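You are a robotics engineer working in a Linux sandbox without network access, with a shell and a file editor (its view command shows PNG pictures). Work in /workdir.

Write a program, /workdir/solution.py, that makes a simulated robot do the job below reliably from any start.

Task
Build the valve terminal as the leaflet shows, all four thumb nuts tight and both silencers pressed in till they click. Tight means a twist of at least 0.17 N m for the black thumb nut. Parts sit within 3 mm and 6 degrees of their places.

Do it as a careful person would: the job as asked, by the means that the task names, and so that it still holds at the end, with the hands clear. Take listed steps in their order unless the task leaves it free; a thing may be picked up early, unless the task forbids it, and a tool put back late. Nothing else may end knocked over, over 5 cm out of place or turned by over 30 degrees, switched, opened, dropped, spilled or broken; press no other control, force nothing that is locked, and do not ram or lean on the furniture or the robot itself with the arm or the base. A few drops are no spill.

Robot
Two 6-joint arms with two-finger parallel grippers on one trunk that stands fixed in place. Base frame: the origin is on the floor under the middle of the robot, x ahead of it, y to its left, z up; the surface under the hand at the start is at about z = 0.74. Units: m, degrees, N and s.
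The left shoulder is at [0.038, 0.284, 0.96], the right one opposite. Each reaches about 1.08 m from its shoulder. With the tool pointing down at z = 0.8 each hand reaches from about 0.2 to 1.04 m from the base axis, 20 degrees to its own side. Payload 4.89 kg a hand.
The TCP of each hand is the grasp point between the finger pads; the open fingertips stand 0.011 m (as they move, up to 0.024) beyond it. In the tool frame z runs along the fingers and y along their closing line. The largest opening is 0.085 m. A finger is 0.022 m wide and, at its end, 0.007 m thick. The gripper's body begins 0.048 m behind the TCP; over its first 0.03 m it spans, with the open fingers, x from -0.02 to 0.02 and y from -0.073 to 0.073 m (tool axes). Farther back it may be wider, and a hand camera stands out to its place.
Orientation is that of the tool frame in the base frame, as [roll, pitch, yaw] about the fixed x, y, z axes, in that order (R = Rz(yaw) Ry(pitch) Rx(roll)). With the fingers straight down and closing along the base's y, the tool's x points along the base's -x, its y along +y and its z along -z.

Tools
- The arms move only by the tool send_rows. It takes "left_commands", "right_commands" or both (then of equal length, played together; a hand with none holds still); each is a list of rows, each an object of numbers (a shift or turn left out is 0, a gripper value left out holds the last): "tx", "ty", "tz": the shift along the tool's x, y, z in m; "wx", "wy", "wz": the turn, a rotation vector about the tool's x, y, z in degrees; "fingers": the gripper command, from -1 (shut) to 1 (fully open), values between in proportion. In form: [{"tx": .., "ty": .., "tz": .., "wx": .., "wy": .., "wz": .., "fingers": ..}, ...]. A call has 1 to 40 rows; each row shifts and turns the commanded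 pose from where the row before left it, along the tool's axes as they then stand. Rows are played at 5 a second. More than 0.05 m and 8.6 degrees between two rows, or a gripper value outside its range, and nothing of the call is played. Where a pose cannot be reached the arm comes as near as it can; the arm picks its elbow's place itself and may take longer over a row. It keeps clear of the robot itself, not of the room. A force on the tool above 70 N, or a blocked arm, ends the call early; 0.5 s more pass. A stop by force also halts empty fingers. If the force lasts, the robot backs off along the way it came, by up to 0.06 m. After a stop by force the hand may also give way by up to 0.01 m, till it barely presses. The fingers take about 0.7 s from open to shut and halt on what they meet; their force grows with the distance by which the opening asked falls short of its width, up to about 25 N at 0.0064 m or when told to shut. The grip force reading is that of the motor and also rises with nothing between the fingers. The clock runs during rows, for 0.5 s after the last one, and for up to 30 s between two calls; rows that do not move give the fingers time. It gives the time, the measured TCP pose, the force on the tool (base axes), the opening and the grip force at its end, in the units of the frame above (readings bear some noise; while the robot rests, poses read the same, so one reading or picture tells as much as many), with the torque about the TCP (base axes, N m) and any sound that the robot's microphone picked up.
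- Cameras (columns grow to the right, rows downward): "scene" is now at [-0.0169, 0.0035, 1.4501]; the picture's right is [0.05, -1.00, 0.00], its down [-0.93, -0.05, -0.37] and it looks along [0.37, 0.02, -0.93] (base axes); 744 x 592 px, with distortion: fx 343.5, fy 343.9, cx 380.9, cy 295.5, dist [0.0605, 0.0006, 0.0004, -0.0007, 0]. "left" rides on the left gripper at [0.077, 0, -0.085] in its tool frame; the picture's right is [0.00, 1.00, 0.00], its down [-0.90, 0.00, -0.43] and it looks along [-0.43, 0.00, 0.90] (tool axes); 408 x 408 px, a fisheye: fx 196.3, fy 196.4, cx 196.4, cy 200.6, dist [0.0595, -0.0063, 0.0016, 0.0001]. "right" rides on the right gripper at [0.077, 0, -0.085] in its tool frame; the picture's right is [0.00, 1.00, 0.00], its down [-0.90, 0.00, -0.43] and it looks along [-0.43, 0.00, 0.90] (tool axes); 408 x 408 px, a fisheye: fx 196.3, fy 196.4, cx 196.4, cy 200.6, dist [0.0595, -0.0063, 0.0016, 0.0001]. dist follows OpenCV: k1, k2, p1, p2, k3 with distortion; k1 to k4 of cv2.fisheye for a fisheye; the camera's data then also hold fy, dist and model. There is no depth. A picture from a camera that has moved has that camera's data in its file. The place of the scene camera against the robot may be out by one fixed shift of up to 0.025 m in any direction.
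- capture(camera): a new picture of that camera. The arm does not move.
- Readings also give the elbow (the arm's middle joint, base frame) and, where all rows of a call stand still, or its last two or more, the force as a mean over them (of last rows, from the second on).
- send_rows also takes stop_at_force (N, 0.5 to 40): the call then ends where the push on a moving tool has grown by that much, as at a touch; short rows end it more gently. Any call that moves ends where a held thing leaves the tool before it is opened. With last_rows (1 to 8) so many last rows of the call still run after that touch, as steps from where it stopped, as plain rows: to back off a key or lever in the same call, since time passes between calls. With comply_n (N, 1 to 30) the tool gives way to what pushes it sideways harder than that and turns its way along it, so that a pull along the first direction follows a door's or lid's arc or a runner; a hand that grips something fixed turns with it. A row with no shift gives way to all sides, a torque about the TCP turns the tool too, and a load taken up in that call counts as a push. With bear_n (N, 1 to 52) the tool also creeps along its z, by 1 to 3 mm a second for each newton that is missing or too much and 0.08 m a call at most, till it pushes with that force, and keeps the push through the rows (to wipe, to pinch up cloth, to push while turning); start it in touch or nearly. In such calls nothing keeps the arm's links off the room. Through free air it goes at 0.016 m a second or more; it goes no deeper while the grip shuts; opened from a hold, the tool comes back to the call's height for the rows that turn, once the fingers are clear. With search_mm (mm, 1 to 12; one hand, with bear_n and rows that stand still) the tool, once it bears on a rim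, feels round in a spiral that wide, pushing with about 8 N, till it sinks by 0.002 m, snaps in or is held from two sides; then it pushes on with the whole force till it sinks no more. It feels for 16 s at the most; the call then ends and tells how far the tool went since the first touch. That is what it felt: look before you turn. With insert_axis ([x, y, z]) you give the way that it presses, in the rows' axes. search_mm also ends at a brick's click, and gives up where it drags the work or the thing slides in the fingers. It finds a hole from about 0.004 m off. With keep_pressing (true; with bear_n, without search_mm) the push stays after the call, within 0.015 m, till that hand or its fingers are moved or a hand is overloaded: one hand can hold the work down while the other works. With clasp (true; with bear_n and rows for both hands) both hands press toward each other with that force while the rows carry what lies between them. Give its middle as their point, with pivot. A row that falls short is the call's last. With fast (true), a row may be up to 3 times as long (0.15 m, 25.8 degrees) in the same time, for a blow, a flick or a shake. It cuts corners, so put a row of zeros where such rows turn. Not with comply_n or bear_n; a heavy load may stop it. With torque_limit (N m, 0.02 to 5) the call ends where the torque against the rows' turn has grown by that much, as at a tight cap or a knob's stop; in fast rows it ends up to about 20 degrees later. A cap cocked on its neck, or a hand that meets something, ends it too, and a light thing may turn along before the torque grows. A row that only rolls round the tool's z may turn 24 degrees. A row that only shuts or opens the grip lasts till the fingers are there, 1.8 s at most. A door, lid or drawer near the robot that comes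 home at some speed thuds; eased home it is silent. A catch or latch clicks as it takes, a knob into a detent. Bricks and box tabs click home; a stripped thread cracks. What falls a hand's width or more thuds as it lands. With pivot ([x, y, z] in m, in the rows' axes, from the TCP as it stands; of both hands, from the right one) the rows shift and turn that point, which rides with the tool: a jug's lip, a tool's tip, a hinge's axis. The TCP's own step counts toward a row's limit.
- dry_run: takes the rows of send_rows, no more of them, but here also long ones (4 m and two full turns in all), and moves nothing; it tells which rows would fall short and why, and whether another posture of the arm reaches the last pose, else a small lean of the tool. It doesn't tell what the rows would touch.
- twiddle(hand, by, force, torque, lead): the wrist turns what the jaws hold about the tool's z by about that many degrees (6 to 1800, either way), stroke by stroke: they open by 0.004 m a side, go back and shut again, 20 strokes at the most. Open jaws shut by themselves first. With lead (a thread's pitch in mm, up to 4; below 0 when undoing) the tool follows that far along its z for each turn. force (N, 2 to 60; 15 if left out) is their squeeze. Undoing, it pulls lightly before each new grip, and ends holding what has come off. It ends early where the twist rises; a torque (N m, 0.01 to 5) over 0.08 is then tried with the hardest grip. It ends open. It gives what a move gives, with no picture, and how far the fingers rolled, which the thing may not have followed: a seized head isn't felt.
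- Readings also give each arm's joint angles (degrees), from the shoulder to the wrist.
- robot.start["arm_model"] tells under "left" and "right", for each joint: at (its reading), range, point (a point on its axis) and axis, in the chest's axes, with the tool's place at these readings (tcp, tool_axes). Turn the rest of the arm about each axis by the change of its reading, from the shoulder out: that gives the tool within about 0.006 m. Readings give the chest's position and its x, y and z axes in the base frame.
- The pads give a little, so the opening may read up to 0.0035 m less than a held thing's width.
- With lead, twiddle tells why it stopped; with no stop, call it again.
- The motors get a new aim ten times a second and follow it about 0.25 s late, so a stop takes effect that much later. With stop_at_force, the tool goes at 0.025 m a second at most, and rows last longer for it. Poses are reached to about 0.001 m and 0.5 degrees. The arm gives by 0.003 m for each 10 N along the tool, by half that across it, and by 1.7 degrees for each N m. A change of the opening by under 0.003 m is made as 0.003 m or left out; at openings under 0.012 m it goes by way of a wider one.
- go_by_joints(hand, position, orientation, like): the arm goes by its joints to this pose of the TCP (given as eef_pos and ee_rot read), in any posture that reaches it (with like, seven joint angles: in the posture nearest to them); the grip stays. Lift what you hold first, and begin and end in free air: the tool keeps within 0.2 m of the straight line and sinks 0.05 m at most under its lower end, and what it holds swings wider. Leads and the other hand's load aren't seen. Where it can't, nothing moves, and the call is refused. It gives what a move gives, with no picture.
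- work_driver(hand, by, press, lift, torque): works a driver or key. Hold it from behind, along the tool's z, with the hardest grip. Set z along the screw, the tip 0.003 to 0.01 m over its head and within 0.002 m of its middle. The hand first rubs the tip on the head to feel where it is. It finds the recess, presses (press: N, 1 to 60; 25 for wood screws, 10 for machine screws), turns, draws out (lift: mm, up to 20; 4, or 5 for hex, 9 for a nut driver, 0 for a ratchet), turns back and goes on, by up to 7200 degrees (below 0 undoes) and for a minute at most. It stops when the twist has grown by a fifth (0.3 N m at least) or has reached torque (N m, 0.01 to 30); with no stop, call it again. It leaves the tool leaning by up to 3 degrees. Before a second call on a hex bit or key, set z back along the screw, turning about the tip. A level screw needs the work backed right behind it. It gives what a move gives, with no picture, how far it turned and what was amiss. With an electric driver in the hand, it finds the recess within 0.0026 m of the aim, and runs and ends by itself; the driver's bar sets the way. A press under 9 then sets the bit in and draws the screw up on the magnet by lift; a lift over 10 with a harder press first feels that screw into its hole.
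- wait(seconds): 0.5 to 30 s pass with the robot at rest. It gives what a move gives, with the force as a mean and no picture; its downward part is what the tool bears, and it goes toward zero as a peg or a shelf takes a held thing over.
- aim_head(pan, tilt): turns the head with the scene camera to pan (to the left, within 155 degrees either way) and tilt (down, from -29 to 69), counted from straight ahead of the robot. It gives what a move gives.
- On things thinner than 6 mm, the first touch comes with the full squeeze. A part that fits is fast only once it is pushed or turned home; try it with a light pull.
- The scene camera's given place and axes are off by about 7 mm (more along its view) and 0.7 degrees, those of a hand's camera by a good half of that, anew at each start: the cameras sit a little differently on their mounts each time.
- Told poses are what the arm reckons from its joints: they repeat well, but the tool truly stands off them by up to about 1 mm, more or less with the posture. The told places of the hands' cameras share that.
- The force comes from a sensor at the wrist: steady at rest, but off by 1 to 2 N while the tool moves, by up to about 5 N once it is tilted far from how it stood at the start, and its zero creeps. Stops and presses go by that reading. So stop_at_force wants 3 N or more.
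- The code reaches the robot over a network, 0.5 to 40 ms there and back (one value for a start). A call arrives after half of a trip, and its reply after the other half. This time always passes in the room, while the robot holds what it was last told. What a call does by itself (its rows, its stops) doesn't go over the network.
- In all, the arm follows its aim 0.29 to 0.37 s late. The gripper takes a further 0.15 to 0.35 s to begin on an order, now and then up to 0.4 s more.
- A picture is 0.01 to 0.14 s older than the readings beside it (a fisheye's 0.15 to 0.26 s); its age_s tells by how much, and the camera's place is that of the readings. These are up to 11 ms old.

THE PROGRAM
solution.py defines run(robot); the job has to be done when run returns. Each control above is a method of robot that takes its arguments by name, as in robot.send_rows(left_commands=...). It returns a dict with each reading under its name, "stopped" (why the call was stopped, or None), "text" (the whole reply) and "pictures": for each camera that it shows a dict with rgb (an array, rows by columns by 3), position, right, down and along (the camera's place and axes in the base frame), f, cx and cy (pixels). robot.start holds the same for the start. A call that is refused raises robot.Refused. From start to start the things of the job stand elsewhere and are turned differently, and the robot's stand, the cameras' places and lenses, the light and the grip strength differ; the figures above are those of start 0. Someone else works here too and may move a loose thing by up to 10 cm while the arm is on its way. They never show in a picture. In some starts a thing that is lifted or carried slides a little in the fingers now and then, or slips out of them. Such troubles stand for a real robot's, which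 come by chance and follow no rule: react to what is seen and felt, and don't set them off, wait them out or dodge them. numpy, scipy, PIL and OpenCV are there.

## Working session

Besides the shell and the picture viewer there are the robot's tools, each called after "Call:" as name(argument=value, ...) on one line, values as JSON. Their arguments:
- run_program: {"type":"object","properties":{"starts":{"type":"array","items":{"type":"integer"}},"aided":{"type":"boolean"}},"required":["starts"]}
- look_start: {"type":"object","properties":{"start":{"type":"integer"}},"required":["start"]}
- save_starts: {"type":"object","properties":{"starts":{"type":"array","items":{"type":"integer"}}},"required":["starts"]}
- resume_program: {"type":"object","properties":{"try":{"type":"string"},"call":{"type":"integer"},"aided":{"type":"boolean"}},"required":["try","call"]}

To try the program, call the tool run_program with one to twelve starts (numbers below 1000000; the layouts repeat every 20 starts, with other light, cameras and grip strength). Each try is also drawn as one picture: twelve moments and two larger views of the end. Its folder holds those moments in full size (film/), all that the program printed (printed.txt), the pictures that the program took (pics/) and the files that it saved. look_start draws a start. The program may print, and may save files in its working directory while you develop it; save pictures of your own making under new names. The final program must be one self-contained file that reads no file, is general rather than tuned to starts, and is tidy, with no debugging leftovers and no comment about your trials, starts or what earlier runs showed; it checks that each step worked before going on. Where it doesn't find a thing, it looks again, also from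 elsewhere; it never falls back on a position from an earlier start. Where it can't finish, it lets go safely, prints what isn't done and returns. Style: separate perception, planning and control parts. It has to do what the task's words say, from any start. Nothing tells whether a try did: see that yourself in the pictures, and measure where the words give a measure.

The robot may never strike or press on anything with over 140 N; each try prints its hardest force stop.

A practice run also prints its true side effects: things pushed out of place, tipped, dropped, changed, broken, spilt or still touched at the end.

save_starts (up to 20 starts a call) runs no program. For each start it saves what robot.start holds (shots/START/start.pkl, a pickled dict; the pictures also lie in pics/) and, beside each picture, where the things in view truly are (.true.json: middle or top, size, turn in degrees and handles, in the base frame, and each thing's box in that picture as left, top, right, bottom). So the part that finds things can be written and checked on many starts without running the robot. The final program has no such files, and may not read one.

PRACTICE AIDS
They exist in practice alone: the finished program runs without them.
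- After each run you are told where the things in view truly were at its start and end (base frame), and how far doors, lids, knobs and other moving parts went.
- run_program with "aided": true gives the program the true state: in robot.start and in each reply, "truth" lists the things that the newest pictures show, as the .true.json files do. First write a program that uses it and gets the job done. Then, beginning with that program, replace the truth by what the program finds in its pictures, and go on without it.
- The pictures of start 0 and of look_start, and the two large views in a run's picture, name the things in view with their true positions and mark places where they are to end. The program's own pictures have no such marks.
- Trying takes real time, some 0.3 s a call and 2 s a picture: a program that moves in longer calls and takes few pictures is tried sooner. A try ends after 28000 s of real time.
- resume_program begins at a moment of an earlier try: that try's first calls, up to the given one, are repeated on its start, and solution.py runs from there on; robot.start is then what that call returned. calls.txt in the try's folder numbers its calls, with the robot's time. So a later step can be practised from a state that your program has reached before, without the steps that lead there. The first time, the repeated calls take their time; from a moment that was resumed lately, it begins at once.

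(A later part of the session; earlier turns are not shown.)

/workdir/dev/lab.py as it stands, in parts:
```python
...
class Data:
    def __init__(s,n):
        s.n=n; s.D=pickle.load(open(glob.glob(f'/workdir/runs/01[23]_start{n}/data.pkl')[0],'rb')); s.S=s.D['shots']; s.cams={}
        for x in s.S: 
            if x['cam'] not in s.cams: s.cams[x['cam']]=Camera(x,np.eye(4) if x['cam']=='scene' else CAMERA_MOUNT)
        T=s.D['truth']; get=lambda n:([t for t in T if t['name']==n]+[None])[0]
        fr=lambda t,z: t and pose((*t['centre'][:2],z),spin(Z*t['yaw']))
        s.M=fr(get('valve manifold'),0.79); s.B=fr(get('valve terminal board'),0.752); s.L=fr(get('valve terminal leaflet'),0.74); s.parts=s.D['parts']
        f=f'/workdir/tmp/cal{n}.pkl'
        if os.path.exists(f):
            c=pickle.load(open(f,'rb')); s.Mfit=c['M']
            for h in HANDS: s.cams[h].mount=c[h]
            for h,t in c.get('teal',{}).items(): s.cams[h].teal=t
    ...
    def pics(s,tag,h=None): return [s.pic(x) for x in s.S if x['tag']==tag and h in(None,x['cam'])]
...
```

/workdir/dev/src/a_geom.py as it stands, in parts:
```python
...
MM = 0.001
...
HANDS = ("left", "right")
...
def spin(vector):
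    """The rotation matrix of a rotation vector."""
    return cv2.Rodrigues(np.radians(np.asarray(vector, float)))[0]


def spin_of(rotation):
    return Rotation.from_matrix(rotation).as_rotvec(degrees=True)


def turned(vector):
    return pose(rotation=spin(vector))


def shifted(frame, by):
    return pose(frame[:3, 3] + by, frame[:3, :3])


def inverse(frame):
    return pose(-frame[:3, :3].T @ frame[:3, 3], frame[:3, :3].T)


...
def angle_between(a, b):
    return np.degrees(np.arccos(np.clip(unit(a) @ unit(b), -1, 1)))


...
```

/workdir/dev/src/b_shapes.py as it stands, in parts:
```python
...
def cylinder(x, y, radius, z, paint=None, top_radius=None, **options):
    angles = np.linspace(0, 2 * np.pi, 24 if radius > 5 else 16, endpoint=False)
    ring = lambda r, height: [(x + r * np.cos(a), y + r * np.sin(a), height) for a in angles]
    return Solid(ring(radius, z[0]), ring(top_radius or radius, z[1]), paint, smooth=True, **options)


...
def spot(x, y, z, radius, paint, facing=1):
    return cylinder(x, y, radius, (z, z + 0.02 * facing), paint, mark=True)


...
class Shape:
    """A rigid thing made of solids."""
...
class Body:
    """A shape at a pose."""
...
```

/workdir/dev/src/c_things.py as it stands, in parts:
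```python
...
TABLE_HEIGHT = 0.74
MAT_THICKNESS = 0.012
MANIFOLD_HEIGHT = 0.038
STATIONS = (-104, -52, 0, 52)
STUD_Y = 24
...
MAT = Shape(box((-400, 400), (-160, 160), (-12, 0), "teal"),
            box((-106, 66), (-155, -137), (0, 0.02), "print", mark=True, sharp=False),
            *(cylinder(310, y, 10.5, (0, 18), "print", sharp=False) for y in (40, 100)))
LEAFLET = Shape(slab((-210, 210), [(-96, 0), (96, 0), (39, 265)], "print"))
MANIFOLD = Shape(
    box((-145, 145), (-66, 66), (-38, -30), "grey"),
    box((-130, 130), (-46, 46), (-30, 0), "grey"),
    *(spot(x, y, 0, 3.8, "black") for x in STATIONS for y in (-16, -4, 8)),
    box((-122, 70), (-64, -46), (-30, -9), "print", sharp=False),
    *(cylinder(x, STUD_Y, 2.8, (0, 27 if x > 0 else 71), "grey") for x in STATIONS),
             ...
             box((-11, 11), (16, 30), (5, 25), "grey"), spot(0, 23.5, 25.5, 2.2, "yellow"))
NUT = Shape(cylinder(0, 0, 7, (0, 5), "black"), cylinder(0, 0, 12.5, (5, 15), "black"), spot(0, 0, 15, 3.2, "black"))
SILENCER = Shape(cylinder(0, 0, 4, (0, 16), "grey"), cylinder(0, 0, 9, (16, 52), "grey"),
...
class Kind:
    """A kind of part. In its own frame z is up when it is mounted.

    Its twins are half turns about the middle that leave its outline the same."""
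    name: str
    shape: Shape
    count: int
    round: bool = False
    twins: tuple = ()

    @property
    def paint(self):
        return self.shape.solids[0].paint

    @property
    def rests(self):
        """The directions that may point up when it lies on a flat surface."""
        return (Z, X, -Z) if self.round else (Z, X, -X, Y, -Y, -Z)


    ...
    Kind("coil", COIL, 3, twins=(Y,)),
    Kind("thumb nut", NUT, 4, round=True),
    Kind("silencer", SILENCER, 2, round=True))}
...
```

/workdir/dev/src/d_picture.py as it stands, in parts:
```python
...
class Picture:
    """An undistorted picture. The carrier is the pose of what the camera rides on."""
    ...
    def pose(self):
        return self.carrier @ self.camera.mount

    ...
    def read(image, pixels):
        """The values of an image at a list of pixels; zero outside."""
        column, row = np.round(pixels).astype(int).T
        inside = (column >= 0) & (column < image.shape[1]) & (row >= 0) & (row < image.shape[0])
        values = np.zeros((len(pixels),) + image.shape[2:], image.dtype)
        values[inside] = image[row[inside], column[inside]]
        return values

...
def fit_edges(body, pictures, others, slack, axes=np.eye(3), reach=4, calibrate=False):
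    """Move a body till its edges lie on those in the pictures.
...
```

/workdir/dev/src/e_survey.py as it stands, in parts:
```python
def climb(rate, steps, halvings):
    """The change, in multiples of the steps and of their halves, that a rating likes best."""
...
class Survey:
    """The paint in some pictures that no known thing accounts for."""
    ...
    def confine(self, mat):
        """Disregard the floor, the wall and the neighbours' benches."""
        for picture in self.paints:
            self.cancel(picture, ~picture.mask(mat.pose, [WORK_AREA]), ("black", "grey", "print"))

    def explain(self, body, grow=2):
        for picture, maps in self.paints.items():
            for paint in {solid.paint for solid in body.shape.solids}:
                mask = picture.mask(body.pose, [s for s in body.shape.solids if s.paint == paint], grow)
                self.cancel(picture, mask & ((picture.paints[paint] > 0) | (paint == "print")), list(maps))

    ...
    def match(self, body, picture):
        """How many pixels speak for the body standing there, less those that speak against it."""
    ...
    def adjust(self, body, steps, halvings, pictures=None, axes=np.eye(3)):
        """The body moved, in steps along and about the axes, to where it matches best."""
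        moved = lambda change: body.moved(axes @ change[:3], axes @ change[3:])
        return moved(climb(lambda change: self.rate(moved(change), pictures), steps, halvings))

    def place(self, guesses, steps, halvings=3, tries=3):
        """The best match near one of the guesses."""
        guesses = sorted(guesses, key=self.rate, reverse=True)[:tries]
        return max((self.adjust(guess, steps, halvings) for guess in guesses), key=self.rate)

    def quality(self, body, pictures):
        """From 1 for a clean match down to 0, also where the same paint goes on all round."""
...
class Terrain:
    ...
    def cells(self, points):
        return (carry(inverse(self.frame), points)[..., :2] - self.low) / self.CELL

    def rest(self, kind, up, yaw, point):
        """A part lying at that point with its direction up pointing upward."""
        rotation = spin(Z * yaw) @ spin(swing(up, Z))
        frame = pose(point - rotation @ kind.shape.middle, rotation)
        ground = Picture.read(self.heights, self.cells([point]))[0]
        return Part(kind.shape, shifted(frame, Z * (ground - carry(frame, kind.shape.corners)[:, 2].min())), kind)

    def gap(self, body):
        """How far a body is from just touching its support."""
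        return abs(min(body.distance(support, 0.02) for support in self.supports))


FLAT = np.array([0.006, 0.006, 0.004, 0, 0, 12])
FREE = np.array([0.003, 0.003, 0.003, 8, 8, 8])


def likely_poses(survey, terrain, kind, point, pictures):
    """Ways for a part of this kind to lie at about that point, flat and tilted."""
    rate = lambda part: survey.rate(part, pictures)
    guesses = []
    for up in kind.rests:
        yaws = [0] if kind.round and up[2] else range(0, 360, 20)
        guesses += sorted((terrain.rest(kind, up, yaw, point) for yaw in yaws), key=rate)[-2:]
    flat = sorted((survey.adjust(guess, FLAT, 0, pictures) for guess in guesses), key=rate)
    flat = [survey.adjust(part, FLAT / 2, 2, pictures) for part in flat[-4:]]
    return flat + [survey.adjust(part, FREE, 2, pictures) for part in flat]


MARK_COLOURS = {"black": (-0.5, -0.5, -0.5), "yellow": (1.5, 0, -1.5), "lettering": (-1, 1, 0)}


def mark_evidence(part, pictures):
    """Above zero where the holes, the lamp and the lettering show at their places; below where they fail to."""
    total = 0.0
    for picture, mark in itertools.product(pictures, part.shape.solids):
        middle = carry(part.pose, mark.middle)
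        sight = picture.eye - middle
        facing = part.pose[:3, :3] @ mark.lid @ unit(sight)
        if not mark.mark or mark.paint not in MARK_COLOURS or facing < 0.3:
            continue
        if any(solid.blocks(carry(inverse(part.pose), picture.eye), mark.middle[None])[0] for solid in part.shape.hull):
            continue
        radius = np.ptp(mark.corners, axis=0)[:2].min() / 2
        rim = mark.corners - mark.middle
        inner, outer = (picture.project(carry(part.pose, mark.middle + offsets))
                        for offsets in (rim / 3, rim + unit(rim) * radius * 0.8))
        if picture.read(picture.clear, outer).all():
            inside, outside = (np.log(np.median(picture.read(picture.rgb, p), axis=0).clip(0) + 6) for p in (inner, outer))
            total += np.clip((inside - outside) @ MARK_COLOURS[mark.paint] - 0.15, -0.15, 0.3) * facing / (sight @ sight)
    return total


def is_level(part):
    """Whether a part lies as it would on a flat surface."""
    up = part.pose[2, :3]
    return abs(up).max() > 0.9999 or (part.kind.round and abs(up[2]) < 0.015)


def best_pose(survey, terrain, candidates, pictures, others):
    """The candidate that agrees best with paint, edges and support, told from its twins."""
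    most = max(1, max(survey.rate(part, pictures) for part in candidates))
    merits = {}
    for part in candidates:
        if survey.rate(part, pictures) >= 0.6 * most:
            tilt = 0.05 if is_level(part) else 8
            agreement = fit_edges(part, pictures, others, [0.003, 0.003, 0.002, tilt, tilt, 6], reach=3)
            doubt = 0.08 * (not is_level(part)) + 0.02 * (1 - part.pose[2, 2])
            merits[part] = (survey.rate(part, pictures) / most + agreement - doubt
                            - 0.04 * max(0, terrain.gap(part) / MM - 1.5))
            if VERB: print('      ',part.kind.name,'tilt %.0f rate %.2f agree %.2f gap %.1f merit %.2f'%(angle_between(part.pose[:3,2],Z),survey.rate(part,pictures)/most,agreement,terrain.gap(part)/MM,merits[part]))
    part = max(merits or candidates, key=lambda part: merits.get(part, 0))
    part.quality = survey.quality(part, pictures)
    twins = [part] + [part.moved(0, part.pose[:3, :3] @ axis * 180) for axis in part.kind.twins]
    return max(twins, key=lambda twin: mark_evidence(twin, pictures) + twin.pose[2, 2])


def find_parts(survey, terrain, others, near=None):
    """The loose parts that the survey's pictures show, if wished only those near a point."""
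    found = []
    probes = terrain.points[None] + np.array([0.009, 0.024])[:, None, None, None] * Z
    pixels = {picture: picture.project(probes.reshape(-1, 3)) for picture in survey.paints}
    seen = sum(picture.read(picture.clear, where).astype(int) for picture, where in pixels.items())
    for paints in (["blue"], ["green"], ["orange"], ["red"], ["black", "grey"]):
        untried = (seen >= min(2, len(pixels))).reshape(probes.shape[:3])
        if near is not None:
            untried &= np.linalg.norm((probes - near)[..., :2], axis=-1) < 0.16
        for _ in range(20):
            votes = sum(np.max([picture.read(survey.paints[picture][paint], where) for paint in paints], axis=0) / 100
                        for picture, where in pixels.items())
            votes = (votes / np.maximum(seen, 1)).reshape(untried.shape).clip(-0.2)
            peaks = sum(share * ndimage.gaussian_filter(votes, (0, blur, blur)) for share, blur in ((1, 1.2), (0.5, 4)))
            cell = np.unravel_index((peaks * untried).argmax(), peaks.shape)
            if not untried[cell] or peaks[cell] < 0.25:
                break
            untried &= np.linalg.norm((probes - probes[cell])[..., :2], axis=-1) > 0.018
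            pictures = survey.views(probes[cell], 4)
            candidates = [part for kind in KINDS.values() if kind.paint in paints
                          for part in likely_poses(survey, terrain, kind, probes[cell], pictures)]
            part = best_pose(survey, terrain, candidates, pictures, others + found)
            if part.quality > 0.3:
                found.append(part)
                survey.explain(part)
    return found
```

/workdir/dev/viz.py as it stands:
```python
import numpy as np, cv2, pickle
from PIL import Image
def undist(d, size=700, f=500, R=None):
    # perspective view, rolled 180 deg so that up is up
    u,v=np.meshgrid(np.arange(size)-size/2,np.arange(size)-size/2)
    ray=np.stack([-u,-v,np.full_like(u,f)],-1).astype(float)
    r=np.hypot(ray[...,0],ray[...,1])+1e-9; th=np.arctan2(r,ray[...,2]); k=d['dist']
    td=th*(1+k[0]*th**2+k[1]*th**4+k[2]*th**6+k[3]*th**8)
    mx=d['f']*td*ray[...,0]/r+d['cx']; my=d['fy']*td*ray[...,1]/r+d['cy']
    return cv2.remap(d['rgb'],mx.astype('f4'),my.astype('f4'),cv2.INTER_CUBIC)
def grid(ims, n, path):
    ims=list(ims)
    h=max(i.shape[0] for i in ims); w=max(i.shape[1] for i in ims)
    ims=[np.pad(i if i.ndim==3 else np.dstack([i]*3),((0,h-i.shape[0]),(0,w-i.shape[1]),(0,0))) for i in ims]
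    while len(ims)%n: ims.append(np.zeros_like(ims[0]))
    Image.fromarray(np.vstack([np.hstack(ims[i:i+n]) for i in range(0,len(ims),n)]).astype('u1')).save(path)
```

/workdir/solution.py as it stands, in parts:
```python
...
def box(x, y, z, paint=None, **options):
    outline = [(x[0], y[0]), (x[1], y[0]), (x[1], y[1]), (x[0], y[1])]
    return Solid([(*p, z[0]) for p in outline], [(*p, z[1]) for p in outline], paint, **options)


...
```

View /workdir/tmp/a.png

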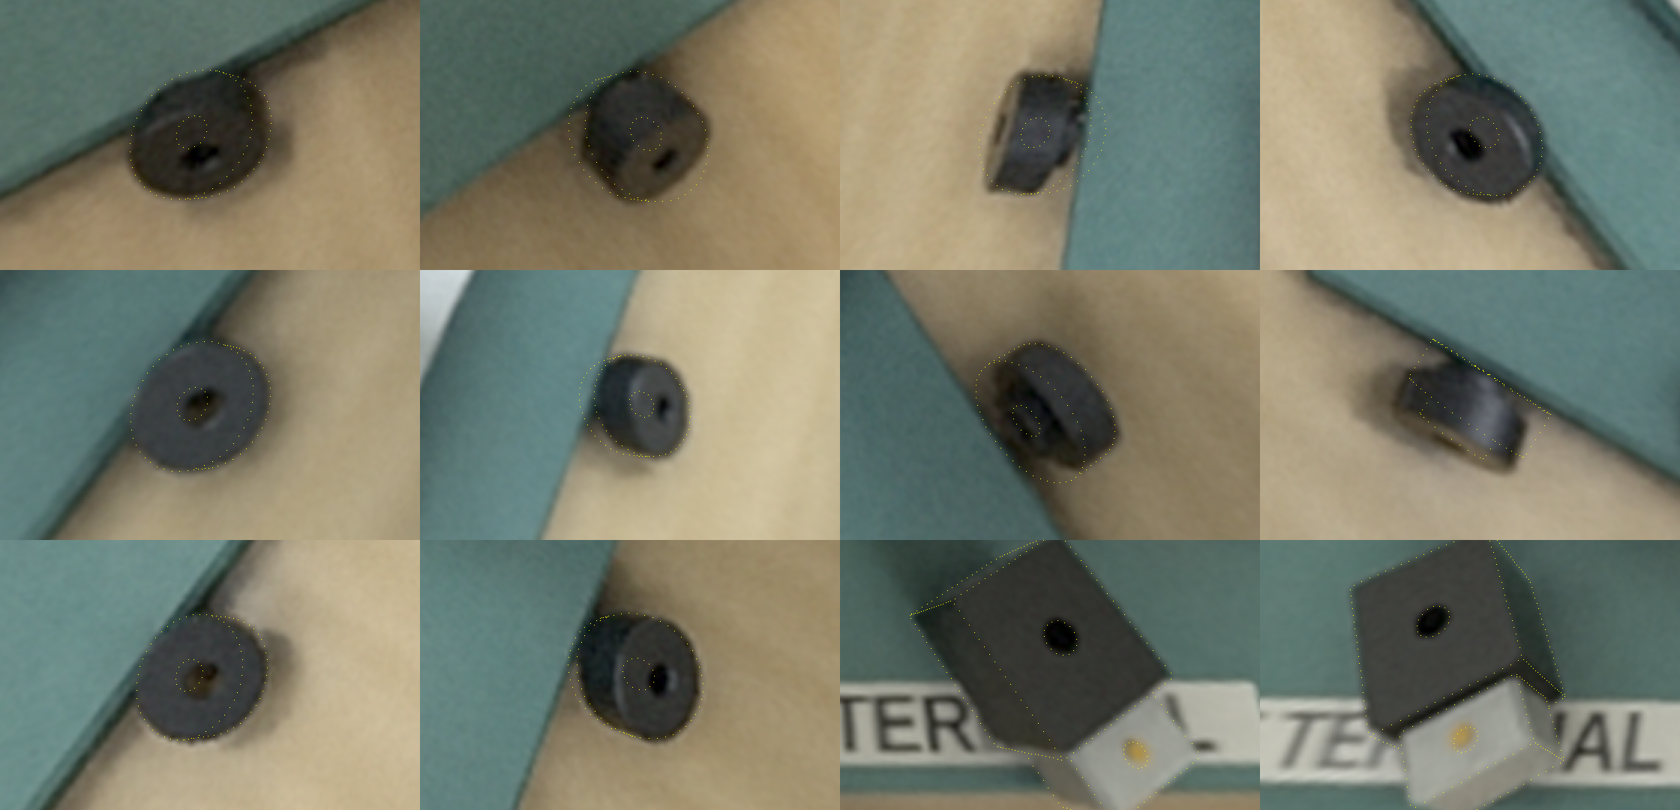

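```bash
cd /workdir/dev; python - <<'EOF'
s=open('src/c_things.py').read()
s=s.replace('box((-106, 66), (-155, -137), (0, 0.02), "print", mark=True, sharp=False)','box((-106, 66), (-155, -137), (0, 0.02), "grey", mark=True, sharp=False)')
s=s.replace('''NUT = Shape(cylinder(0, 0, 7, (0, 5), "black"), cylinder(0, 0, 12.5, (5, 15), "black"), spot(0, 0, 15, 3.2, "black"))''','''NUT = Shape(cylinder(0, 0, 7, (0, 5), "black"), spot(0, 0, 0, 3.2, "black", facing=-1),
            cylinder(0, 0, 12.5, (5, 15), "black"), spot(0, 0, 15, 3.2, "black"))''')
s=s.replace('''MAT_THICKNESS = 0.012
MANIFOLD_HEIGHT = 0.038
''','''MAT_TOP = TABLE_HEIGHT + 0.012
MANIFOLD_TOP = MAT_TOP + 0.0374
''')
s=s.replace('''    twins: tuple = ()

''','''    twins: tuple = ()
    slants: tuple = ()

''')
s=s.replace('''    Its twins are half turns about the middle that leave its outline the same."""''','''    Its twins are half turns about the middle that leave its outline the same, its slants
    the tilts at which it may lean on an edge while its outline hardly shows it."""''')
s=s.replace('Kind("thumb nut", NUT, 4, round=True)','Kind("thumb nut", NUT, 4, round=True, slants=(28, 55, 125))')
open('src/c_things.py','w').write(s)
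s=open('src/e_survey.py').read()
a=s.index('def likely_poses'); b=s.index('MARK_COLOURS')
s=s[:a]+'''def likely_poses(survey, terrain, kind, point, pictures):
    """Ways for a part of this kind to lie at about that point."""
    rate = lambda part: survey.rate(part, pictures)
    for halvings in (0, 1):
        guesses = []
        for up in kind.rests:
            yaws = [0] if kind.round and up[2] else range(0, 360, 20)
            guesses += sorted((terrain.rest(kind, up, yaw, point) for yaw in yaws), key=rate)[-1 - halvings:]
        flat = sorted((survey.adjust(guess, FLAT, halvings, pictures) for guess in guesses), key=rate)
        point = flat[-1].middle
    flat = [survey.adjust(part, FLAT / 4, 1, pictures) for part in flat[-4:]]
    tilted = [survey.adjust(part, FREE, 2, pictures) for part in flat]
    if kind.slants and terrain.uneven(point):
        tilted += sorted((survey.adjust(terrain.rest(kind, spin(Y * slant) @ Z, yaw, point), SHIFT, 1, pictures)
                          for slant in (90, *kind.slants) for yaw in range(0, 360, 30)), key=rate)[-24:]
    return flat + tilted


'''+s[b:]
s=s.replace('''FREE = np.array([0.003, 0.003, 0.003, 8, 8, 8])
''','''FREE = np.array([0.003, 0.003, 0.003, 8, 8, 8])
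SHIFT = np.array([0.003, 0.003, 0.004, 0, 0, 0])
''')
s=s.replace('''    def gap(self, body):''','''    def uneven(self, point):
        ring = point + 0.02 * np.array([X, Y, -X, -Y])
        return np.ptp(Picture.read(self.heights, self.cells(ring))) > 0.002

    def gap(self, body):''')
s=s.replace('''* facing / (sight @ sight)
    return total
''','''* facing / (sight @ sight)
    return total / sum(1 / np.sum((picture.eye - part.middle) ** 2) for picture in pictures)
''')
a=s.index('def best_pose'); b=s.index('def find_parts')
s=s[:a]+'''def best_pose(survey, terrain, candidates, pictures, others):
    """The candidate, or its twin, that agrees best with the paint, the edges, the marks and the support."""
    candidates = sorted(candidates, key=lambda part: survey.rate(part, pictures), reverse=True)
    most, merits = max(1, survey.rate(candidates[0], pictures)), {}
    for part in candidates:
        if merits and survey.rate(part, pictures) < 0.7 * most:
            break
        level = is_level(part) and not (part.kind.slants and terrain.uneven(part.middle) and abs(part.pose[2, 2]) < 0.5)
        tilt = 0.05 if level else 10
        agreement = fit_edges(part, pictures, others, [0.003, 0.003, 0.003, tilt, tilt, 8], reach=3)
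        merit = (survey.rate(part, pictures) / most + agreement - 0.08 * (not level)
                 - 0.04 * max(0, terrain.gap(part) / MM - 1.5))
        for twin in [part] + [part.moved(0, part.pose[:3, :3] @ axis * 180) for axis in part.kind.twins]:
            merits[twin] = merit + 0.6 * mark_evidence(twin, pictures) + 0.02 * twin.pose[2, 2]
            if VERB: print('      ',part.kind.name,'tilt %.0f rate %.2f agree %.2f gap %.1f mark %.2f merit %.2f'%(angle_between(twin.pose[:3,2],Z),survey.rate(part,pictures)/most,agreement,terrain.gap(part)/MM,mark_evidence(twin, pictures),merits[twin]))
    part = max(merits, key=merits.get)
    part.quality = survey.quality(part, pictures)
    return part


'''+s[b:]
open('src/e_survey.py','w').write(s)
EOF
cat > src/f_fixtures.py <<'EOF'

def grid_of(shape, frame, xs, ys, yaws):
    return [Body(shape, frame @ pose((x, y, 0), spin(Z * yaw))) for x, y, yaw in itertools.product(xs, ys, yaws)]


SLIDE = np.array([0.02, 0.02, 0, 0, 0, 4])


def find_mat(picture):
    survey = Survey([picture])
    guesses = grid_of(MAT, pose(Z * MAT_TOP), np.arange(0.3, 1, 0.05), np.arange(-0.3, 0.31, 0.1), (-105, -90, -75))
    mat = survey.place(guesses, SLIDE)
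    return mat if survey.quality(mat, [picture]) > 0.2 else None


def find_leaflet(picture, mat):
    survey = Survey([picture])
    survey.confine(mat)
    behind = shifted(mat.pose, Z * (TABLE_HEIGHT - MAT_TOP))
    return survey.place(grid_of(LEAFLET, behind, np.arange(-0.3, 0.31, 0.05), np.arange(0.26, 0.48, 0.04), [0]), SLIDE)


def find_manifold(pictures, mat, leaflet):
    """Roughly where the manifold stands on the mat; it may be the other way round."""
    survey = Survey(pictures)
    survey.confine(mat)
    survey.explain(leaflet)
    guesses = grid_of(Shape(*MANIFOLD.hull[:2]), shifted(mat.pose, Z * (MANIFOLD_TOP - MAT_TOP)),
                      np.arange(-0.32, 0.33, 0.04), np.arange(-0.12, 0.13, 0.04), range(0, 180, 20))
    return Body(MANIFOLD, survey.place(guesses, SLIDE).pose)


def orient_manifold(manifold, pictures):
    """The manifold as close pictures show it, the right way round."""
    survey = Survey(pictures)
    guesses = [Body(MANIFOLD, manifold.pose @ turned(Z * yaw)) for yaw in (0, 180)]
    return survey.place(guesses, SLIDE, halvings=4)


def calibrate(manifold, pictures, others):
    """Correct a hand camera's mount from views of the manifold. Gives the share of edges that agree."""
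    camera, survey = pictures[0].camera, Survey(pictures)
    moved = lambda change, by: manifold.moved((*change[:2], 0) - by, Z * change[2])
    change = climb(lambda c: sum(survey.match(moved(c, p.pose[:3, :3] @ c[3:]), p) for p in pictures),
                   np.array([0.004, 0.004, 2, 0.004, 0.004, 0.004]), 2)
    manifold.pose, camera.mount = moved(change, 0 * Z).pose, camera.mount @ pose(change[3:])
    for reach in (6, 3):
        share = fit_edges(manifold, pictures, others, [0.01, 0.01, 2e-5, 0.1, 0.1, 3], reach=reach, calibrate=True)
    return share

EOF
cat > u9.py <<'EOF'
exec(open('u5.py').read())
def err(a,T):
    if T is None: return '-'
    e=inverse(T)@a.pose; return '(%.1f %.1f %.1f)'%(*(e[:2,3]*1e3),spin_of(e[:3,:3])[2])
for n in map(int,sys.argv[1:]):
    f=f'../tmp/cal{n}.pkl'; old=pickle.load(open(f,'rb')); os.remove(f); d=Data(n); t=time.time()
    p=d.pics('scene')[0]; mat=find_mat(p); lf=find_leaflet(p,mat); man=find_manifold([p],mat,lf)
    print(n,'scene',err(mat,d.B),err(lf,d.L),err(man,d.M),round(time.time()-t,1),end=' | '); out={}
    for h in HANDS:
        P=d.pics('man',h)
        if h=='left': man=orient_manifold(man,P[:1]); print(err(man,d.M),end=' ')
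        sh=calibrate(man,P,[]); print(round(sh,2),err(man,d.M),(inverse(old[h])@d.cams[h].mount)[:3,3].round(4)*1e3,end=' '); out[h]=d.cams[h].mount
    P=d.pics('sweep'); s=Survey(P); mat=s.adjust(mat,SLIDE/2,4); s.confine(mat); s.explain(man); lf=s.adjust(lf,SLIDE/2,3)
    print('|',err(mat,d.B),err(lf,d.L),round(time.time()-t,1)); out.update(M=man.pose,B=mat.pose,L=lf.pose); pickle.dump(out,open(f,'wb'))
EOF
python - <<'EOF'
s=open('lab.py').read()
s=s.replace("s.Mfit=c['M']","s.Mfit=c['M']; s.B=c.get('B',s.B); s.L=c.get('L',s.L)")
open('lab.py','w').write(s)
EOF
(python u9.py 0 3 6 10 12 15 > ../tmp/o1.txt 2>&1 &  python u9.py 4 9 11 14 18 19 > ../tmp/o2.txt 2>&1; wait); cat ../tmp/o1.txt ../tmp/o2.txt
```

```text
0 scene (-2.5 12.0 0.0) (1.5 17.0 -0.5) (6.1 10.2 -0.0) 0.5 | (-0.4 2.2 -0.0) 0.58 (0.1 0.1 -0.1) [ 0.  -0.2  0.5] 0.64 (0.9 0.1 -0.1) [-0.1 -0.2  0.5] | (0.6 -0.5 0.0) (1.5 0.7 -0.2) 4.7
3 scene (-10.0 -3.0 0.5) (-12.3 -1.7 1.0) (-10.3 -0.5 -0.0) 0.5 | (-5.3 2.0 -0.0) 0.61 (0.1 0.6 -0.3) [-0.1 -0.2  0.5] 0.63 (0.1 0.1 -0.2) [ 0.  -0.3  0.4] | (-0.6 0.1 -0.1) (0.6 0.5 0.5) 4.4
6 scene (-0.9 33.0 -1.0) (0.2 45.6 -0.5) (-0.8 40.5 -1.5) 0.6 | (-1.4 3.0 -0.8) 0.68 (-0.0 0.5 -0.7) [-0.1 -0.1  0.4] 0.64 (-0.5 0.5 -0.4) [-0.  -0.3  0.5] | (-0.3 -0.1 -0.5) (0.9 1.7 -0.2) 4.7
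10 scene (18.5 1.2 0.5) - (18.5 3.7 -0.0) 0.5 | (-2.8 0.3 0.2) 0.68 (0.4 0.1 0.1) [-0.  -0.1  0.4] 0.66 (-0.2 0.3 0.4) [-0.  -0.3  0.4] | (-0.3 -0.4 0.2) - 4.8
12 scene (2.5 -6.5 0.5) (-0.2 4.9 0.5) (4.3 1.0 -0.0) 0.5 | (-4.4 6.0 -0.5) 0.56 (0.3 0.8 0.0) [ 0.  -0.1  0.5] 0.59 (0.4 0.4 -0.0) [ 0.3 -0.3  0.4] | (-0.0 -0.3 -0.0) (0.8 1.1 -0.0) 3.7
15 scene (2.5 -10.5 0.0) (7.7 -9.9 -1.0) (5.0 -8.0 0.0) 0.6 | (-3.8 4.5 0.0) 0.65 (0.1 0.1 -0.2) [ 0.  -0.1  0.5] 0.64 (-0.2 -0.1 0.0) [ 0.1 -0.3  0.4] | (-0.6 -0.5 0.0) (-0.0 -0.0 -0.5) 4.0
4 scene (12.5 24.5 0.0) (8.5 28.0 1.5) (10.0 29.5 1.0) 0.5 | (-2.5 0.7 0.0) 0.62 (-0.3 -0.2 -0.2) [ 0.  -0.2  0.5] 0.62 (0.3 0.1 -0.4) [-0.1 -0.3  0.5] | (-0.6 -0.5 0.0) (1.2 1.3 0.0) 5.2
9 scene (-5.0 -0.5 -0.5) (-1.3 -1.9 -0.5) (0.4 -2.6 178.5) 0.9 | (2.9 -1.3 0.0) 0.63 (-0.1 -0.1 -0.2) [ 0.1 -0.2  0.6] 0.67 (0.2 -0.3 -0.2) [ 0.3 -0.   0.6] | (-0.6 -0.5 -0.0) (0.1 0.5 -0.2) 5.5
11 scene (7.5 19.0 0.0) - (-3.8 -26.0 -178.0) 0.4 | (8.4 1.6 0.7) 0.63 (0.5 -0.7 0.4) [-0.3  0.1  0.4] 0.63 (-0.1 -0.0 0.2) [ 0.  -0.3  0.4] | (-0.6 0.2 -0.4) - 5.3
14 scene (-24.0 10.0 0.0) (-24.3 14.6 0.0) (-10.9 -22.8 179.5) 0.6 | (-0.1 1.7 -0.2) 0.65 (0.4 -0.5 -0.5) [-0.  -0.2  0.5] 0.69 (-0.5 0.3 -0.9) [-0.1 -0.3  0.4] | (1.0 -0.0 -0.5) (1.0 2.5 0.5) 4.4
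18 scene (-12.5 4.5 -0.5) (-8.3 8.0 -0.5) (12.1 -11.0 179.5) 0.5 | (5.1 6.4 -0.3) 0.64 (-0.0 -0.6 -0.5) [-0.1 -0.1  0.4] 0.55 (-0.2 -0.1 -0.4) [ 0.  -0.2  0.4] | (-0.0 -0.5 -0.1) (0.8 1.0 0.0) 4.2
19 scene (-30.5 21.0 0.5) - (-30.8 28.5 1.0) 0.5 | (0.4 -1.5 0.0) 0.69 (0.2 0.7 0.6) [-0.2 -0.3  0.5] 0.65 (0.3 0.0 -0.2) [-0.1 -0.3  0.5] | (-1.1 -0.3 -0.1) - 4.5
```

```bash
cd /workdir; ls; ls dev dev/src 2>/dev/null; wc -l dev/*.py dev/src/*.py 2>/dev/null
```

```text
dev
pics
runs
shots
solution.py
start0
tmp
dev:
base0.py
cal.pkl
cal5r.pkl
cam.py
ctl0.py
eng0.py
ex1.py
ex2.py
ex3.py
ex4.py
ex5.py
ex6.py
ex7.py
ex8.py
fake.py
lab.py
m1.py
m2.py
m3.py
m4.py
m5.py
m6.py
m7.py
per0.py
src
t1.py
t2.py
t3.py
t4.py
t_ik.py
u1.py
u2.py
u3.py
u4.py
u5.py
u6.py
u7.py
u8.py
u9.py
viz.py

dev/src:
a_geom.py
b_shapes.py
c_things.py
d_picture.py
e_survey.py
f_fixtures.py
k_arm.py
l_space.py
    49 dev/base0.py
    25 dev/cam.py
    49 dev/ctl0.py
    81 dev/eng0.py
    23 dev/ex1.py
    46 dev/ex2.py
    38 dev/ex3.py
    22 dev/ex4.py
    47 dev/ex5.py
    28 dev/ex6.py
    73 dev/ex7.py
    39 dev/ex8.py
    20 dev/fake.py
    40 dev/lab.py
    26 dev/m1.py
    31 dev/m2.py
    29 dev/m3.py
    20 dev/m4.py
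    30 dev/m5.py
    15 dev/m6.py
    17 dev/m7.py
   174 dev/per0.py
    17 dev/t1.py
    13 dev/t2.py
    20 dev/t3.py
    18 dev/t4.py
    22 dev/t_ik.py
    16 dev/u1.py
    12 dev/u2.py
    35 dev/u3.py
    10 dev/u4.py
    27 dev/u5.py
     8 dev/u6.py
    10 dev/u7.py
    21 dev/u8.py
    14 dev/u9.py
    16 dev/viz.py
    84 dev/src/a_geom.py
   107 dev/src/b_shapes.py
   101 dev/src/c_things.py
   191 dev/src/d_picture.py
   227 dev/src/e_survey.py
    50 dev/src/f_fixtures.py
    51 dev/src/k_arm.py
    91 dev/src/l_space.py
  2083 total
```

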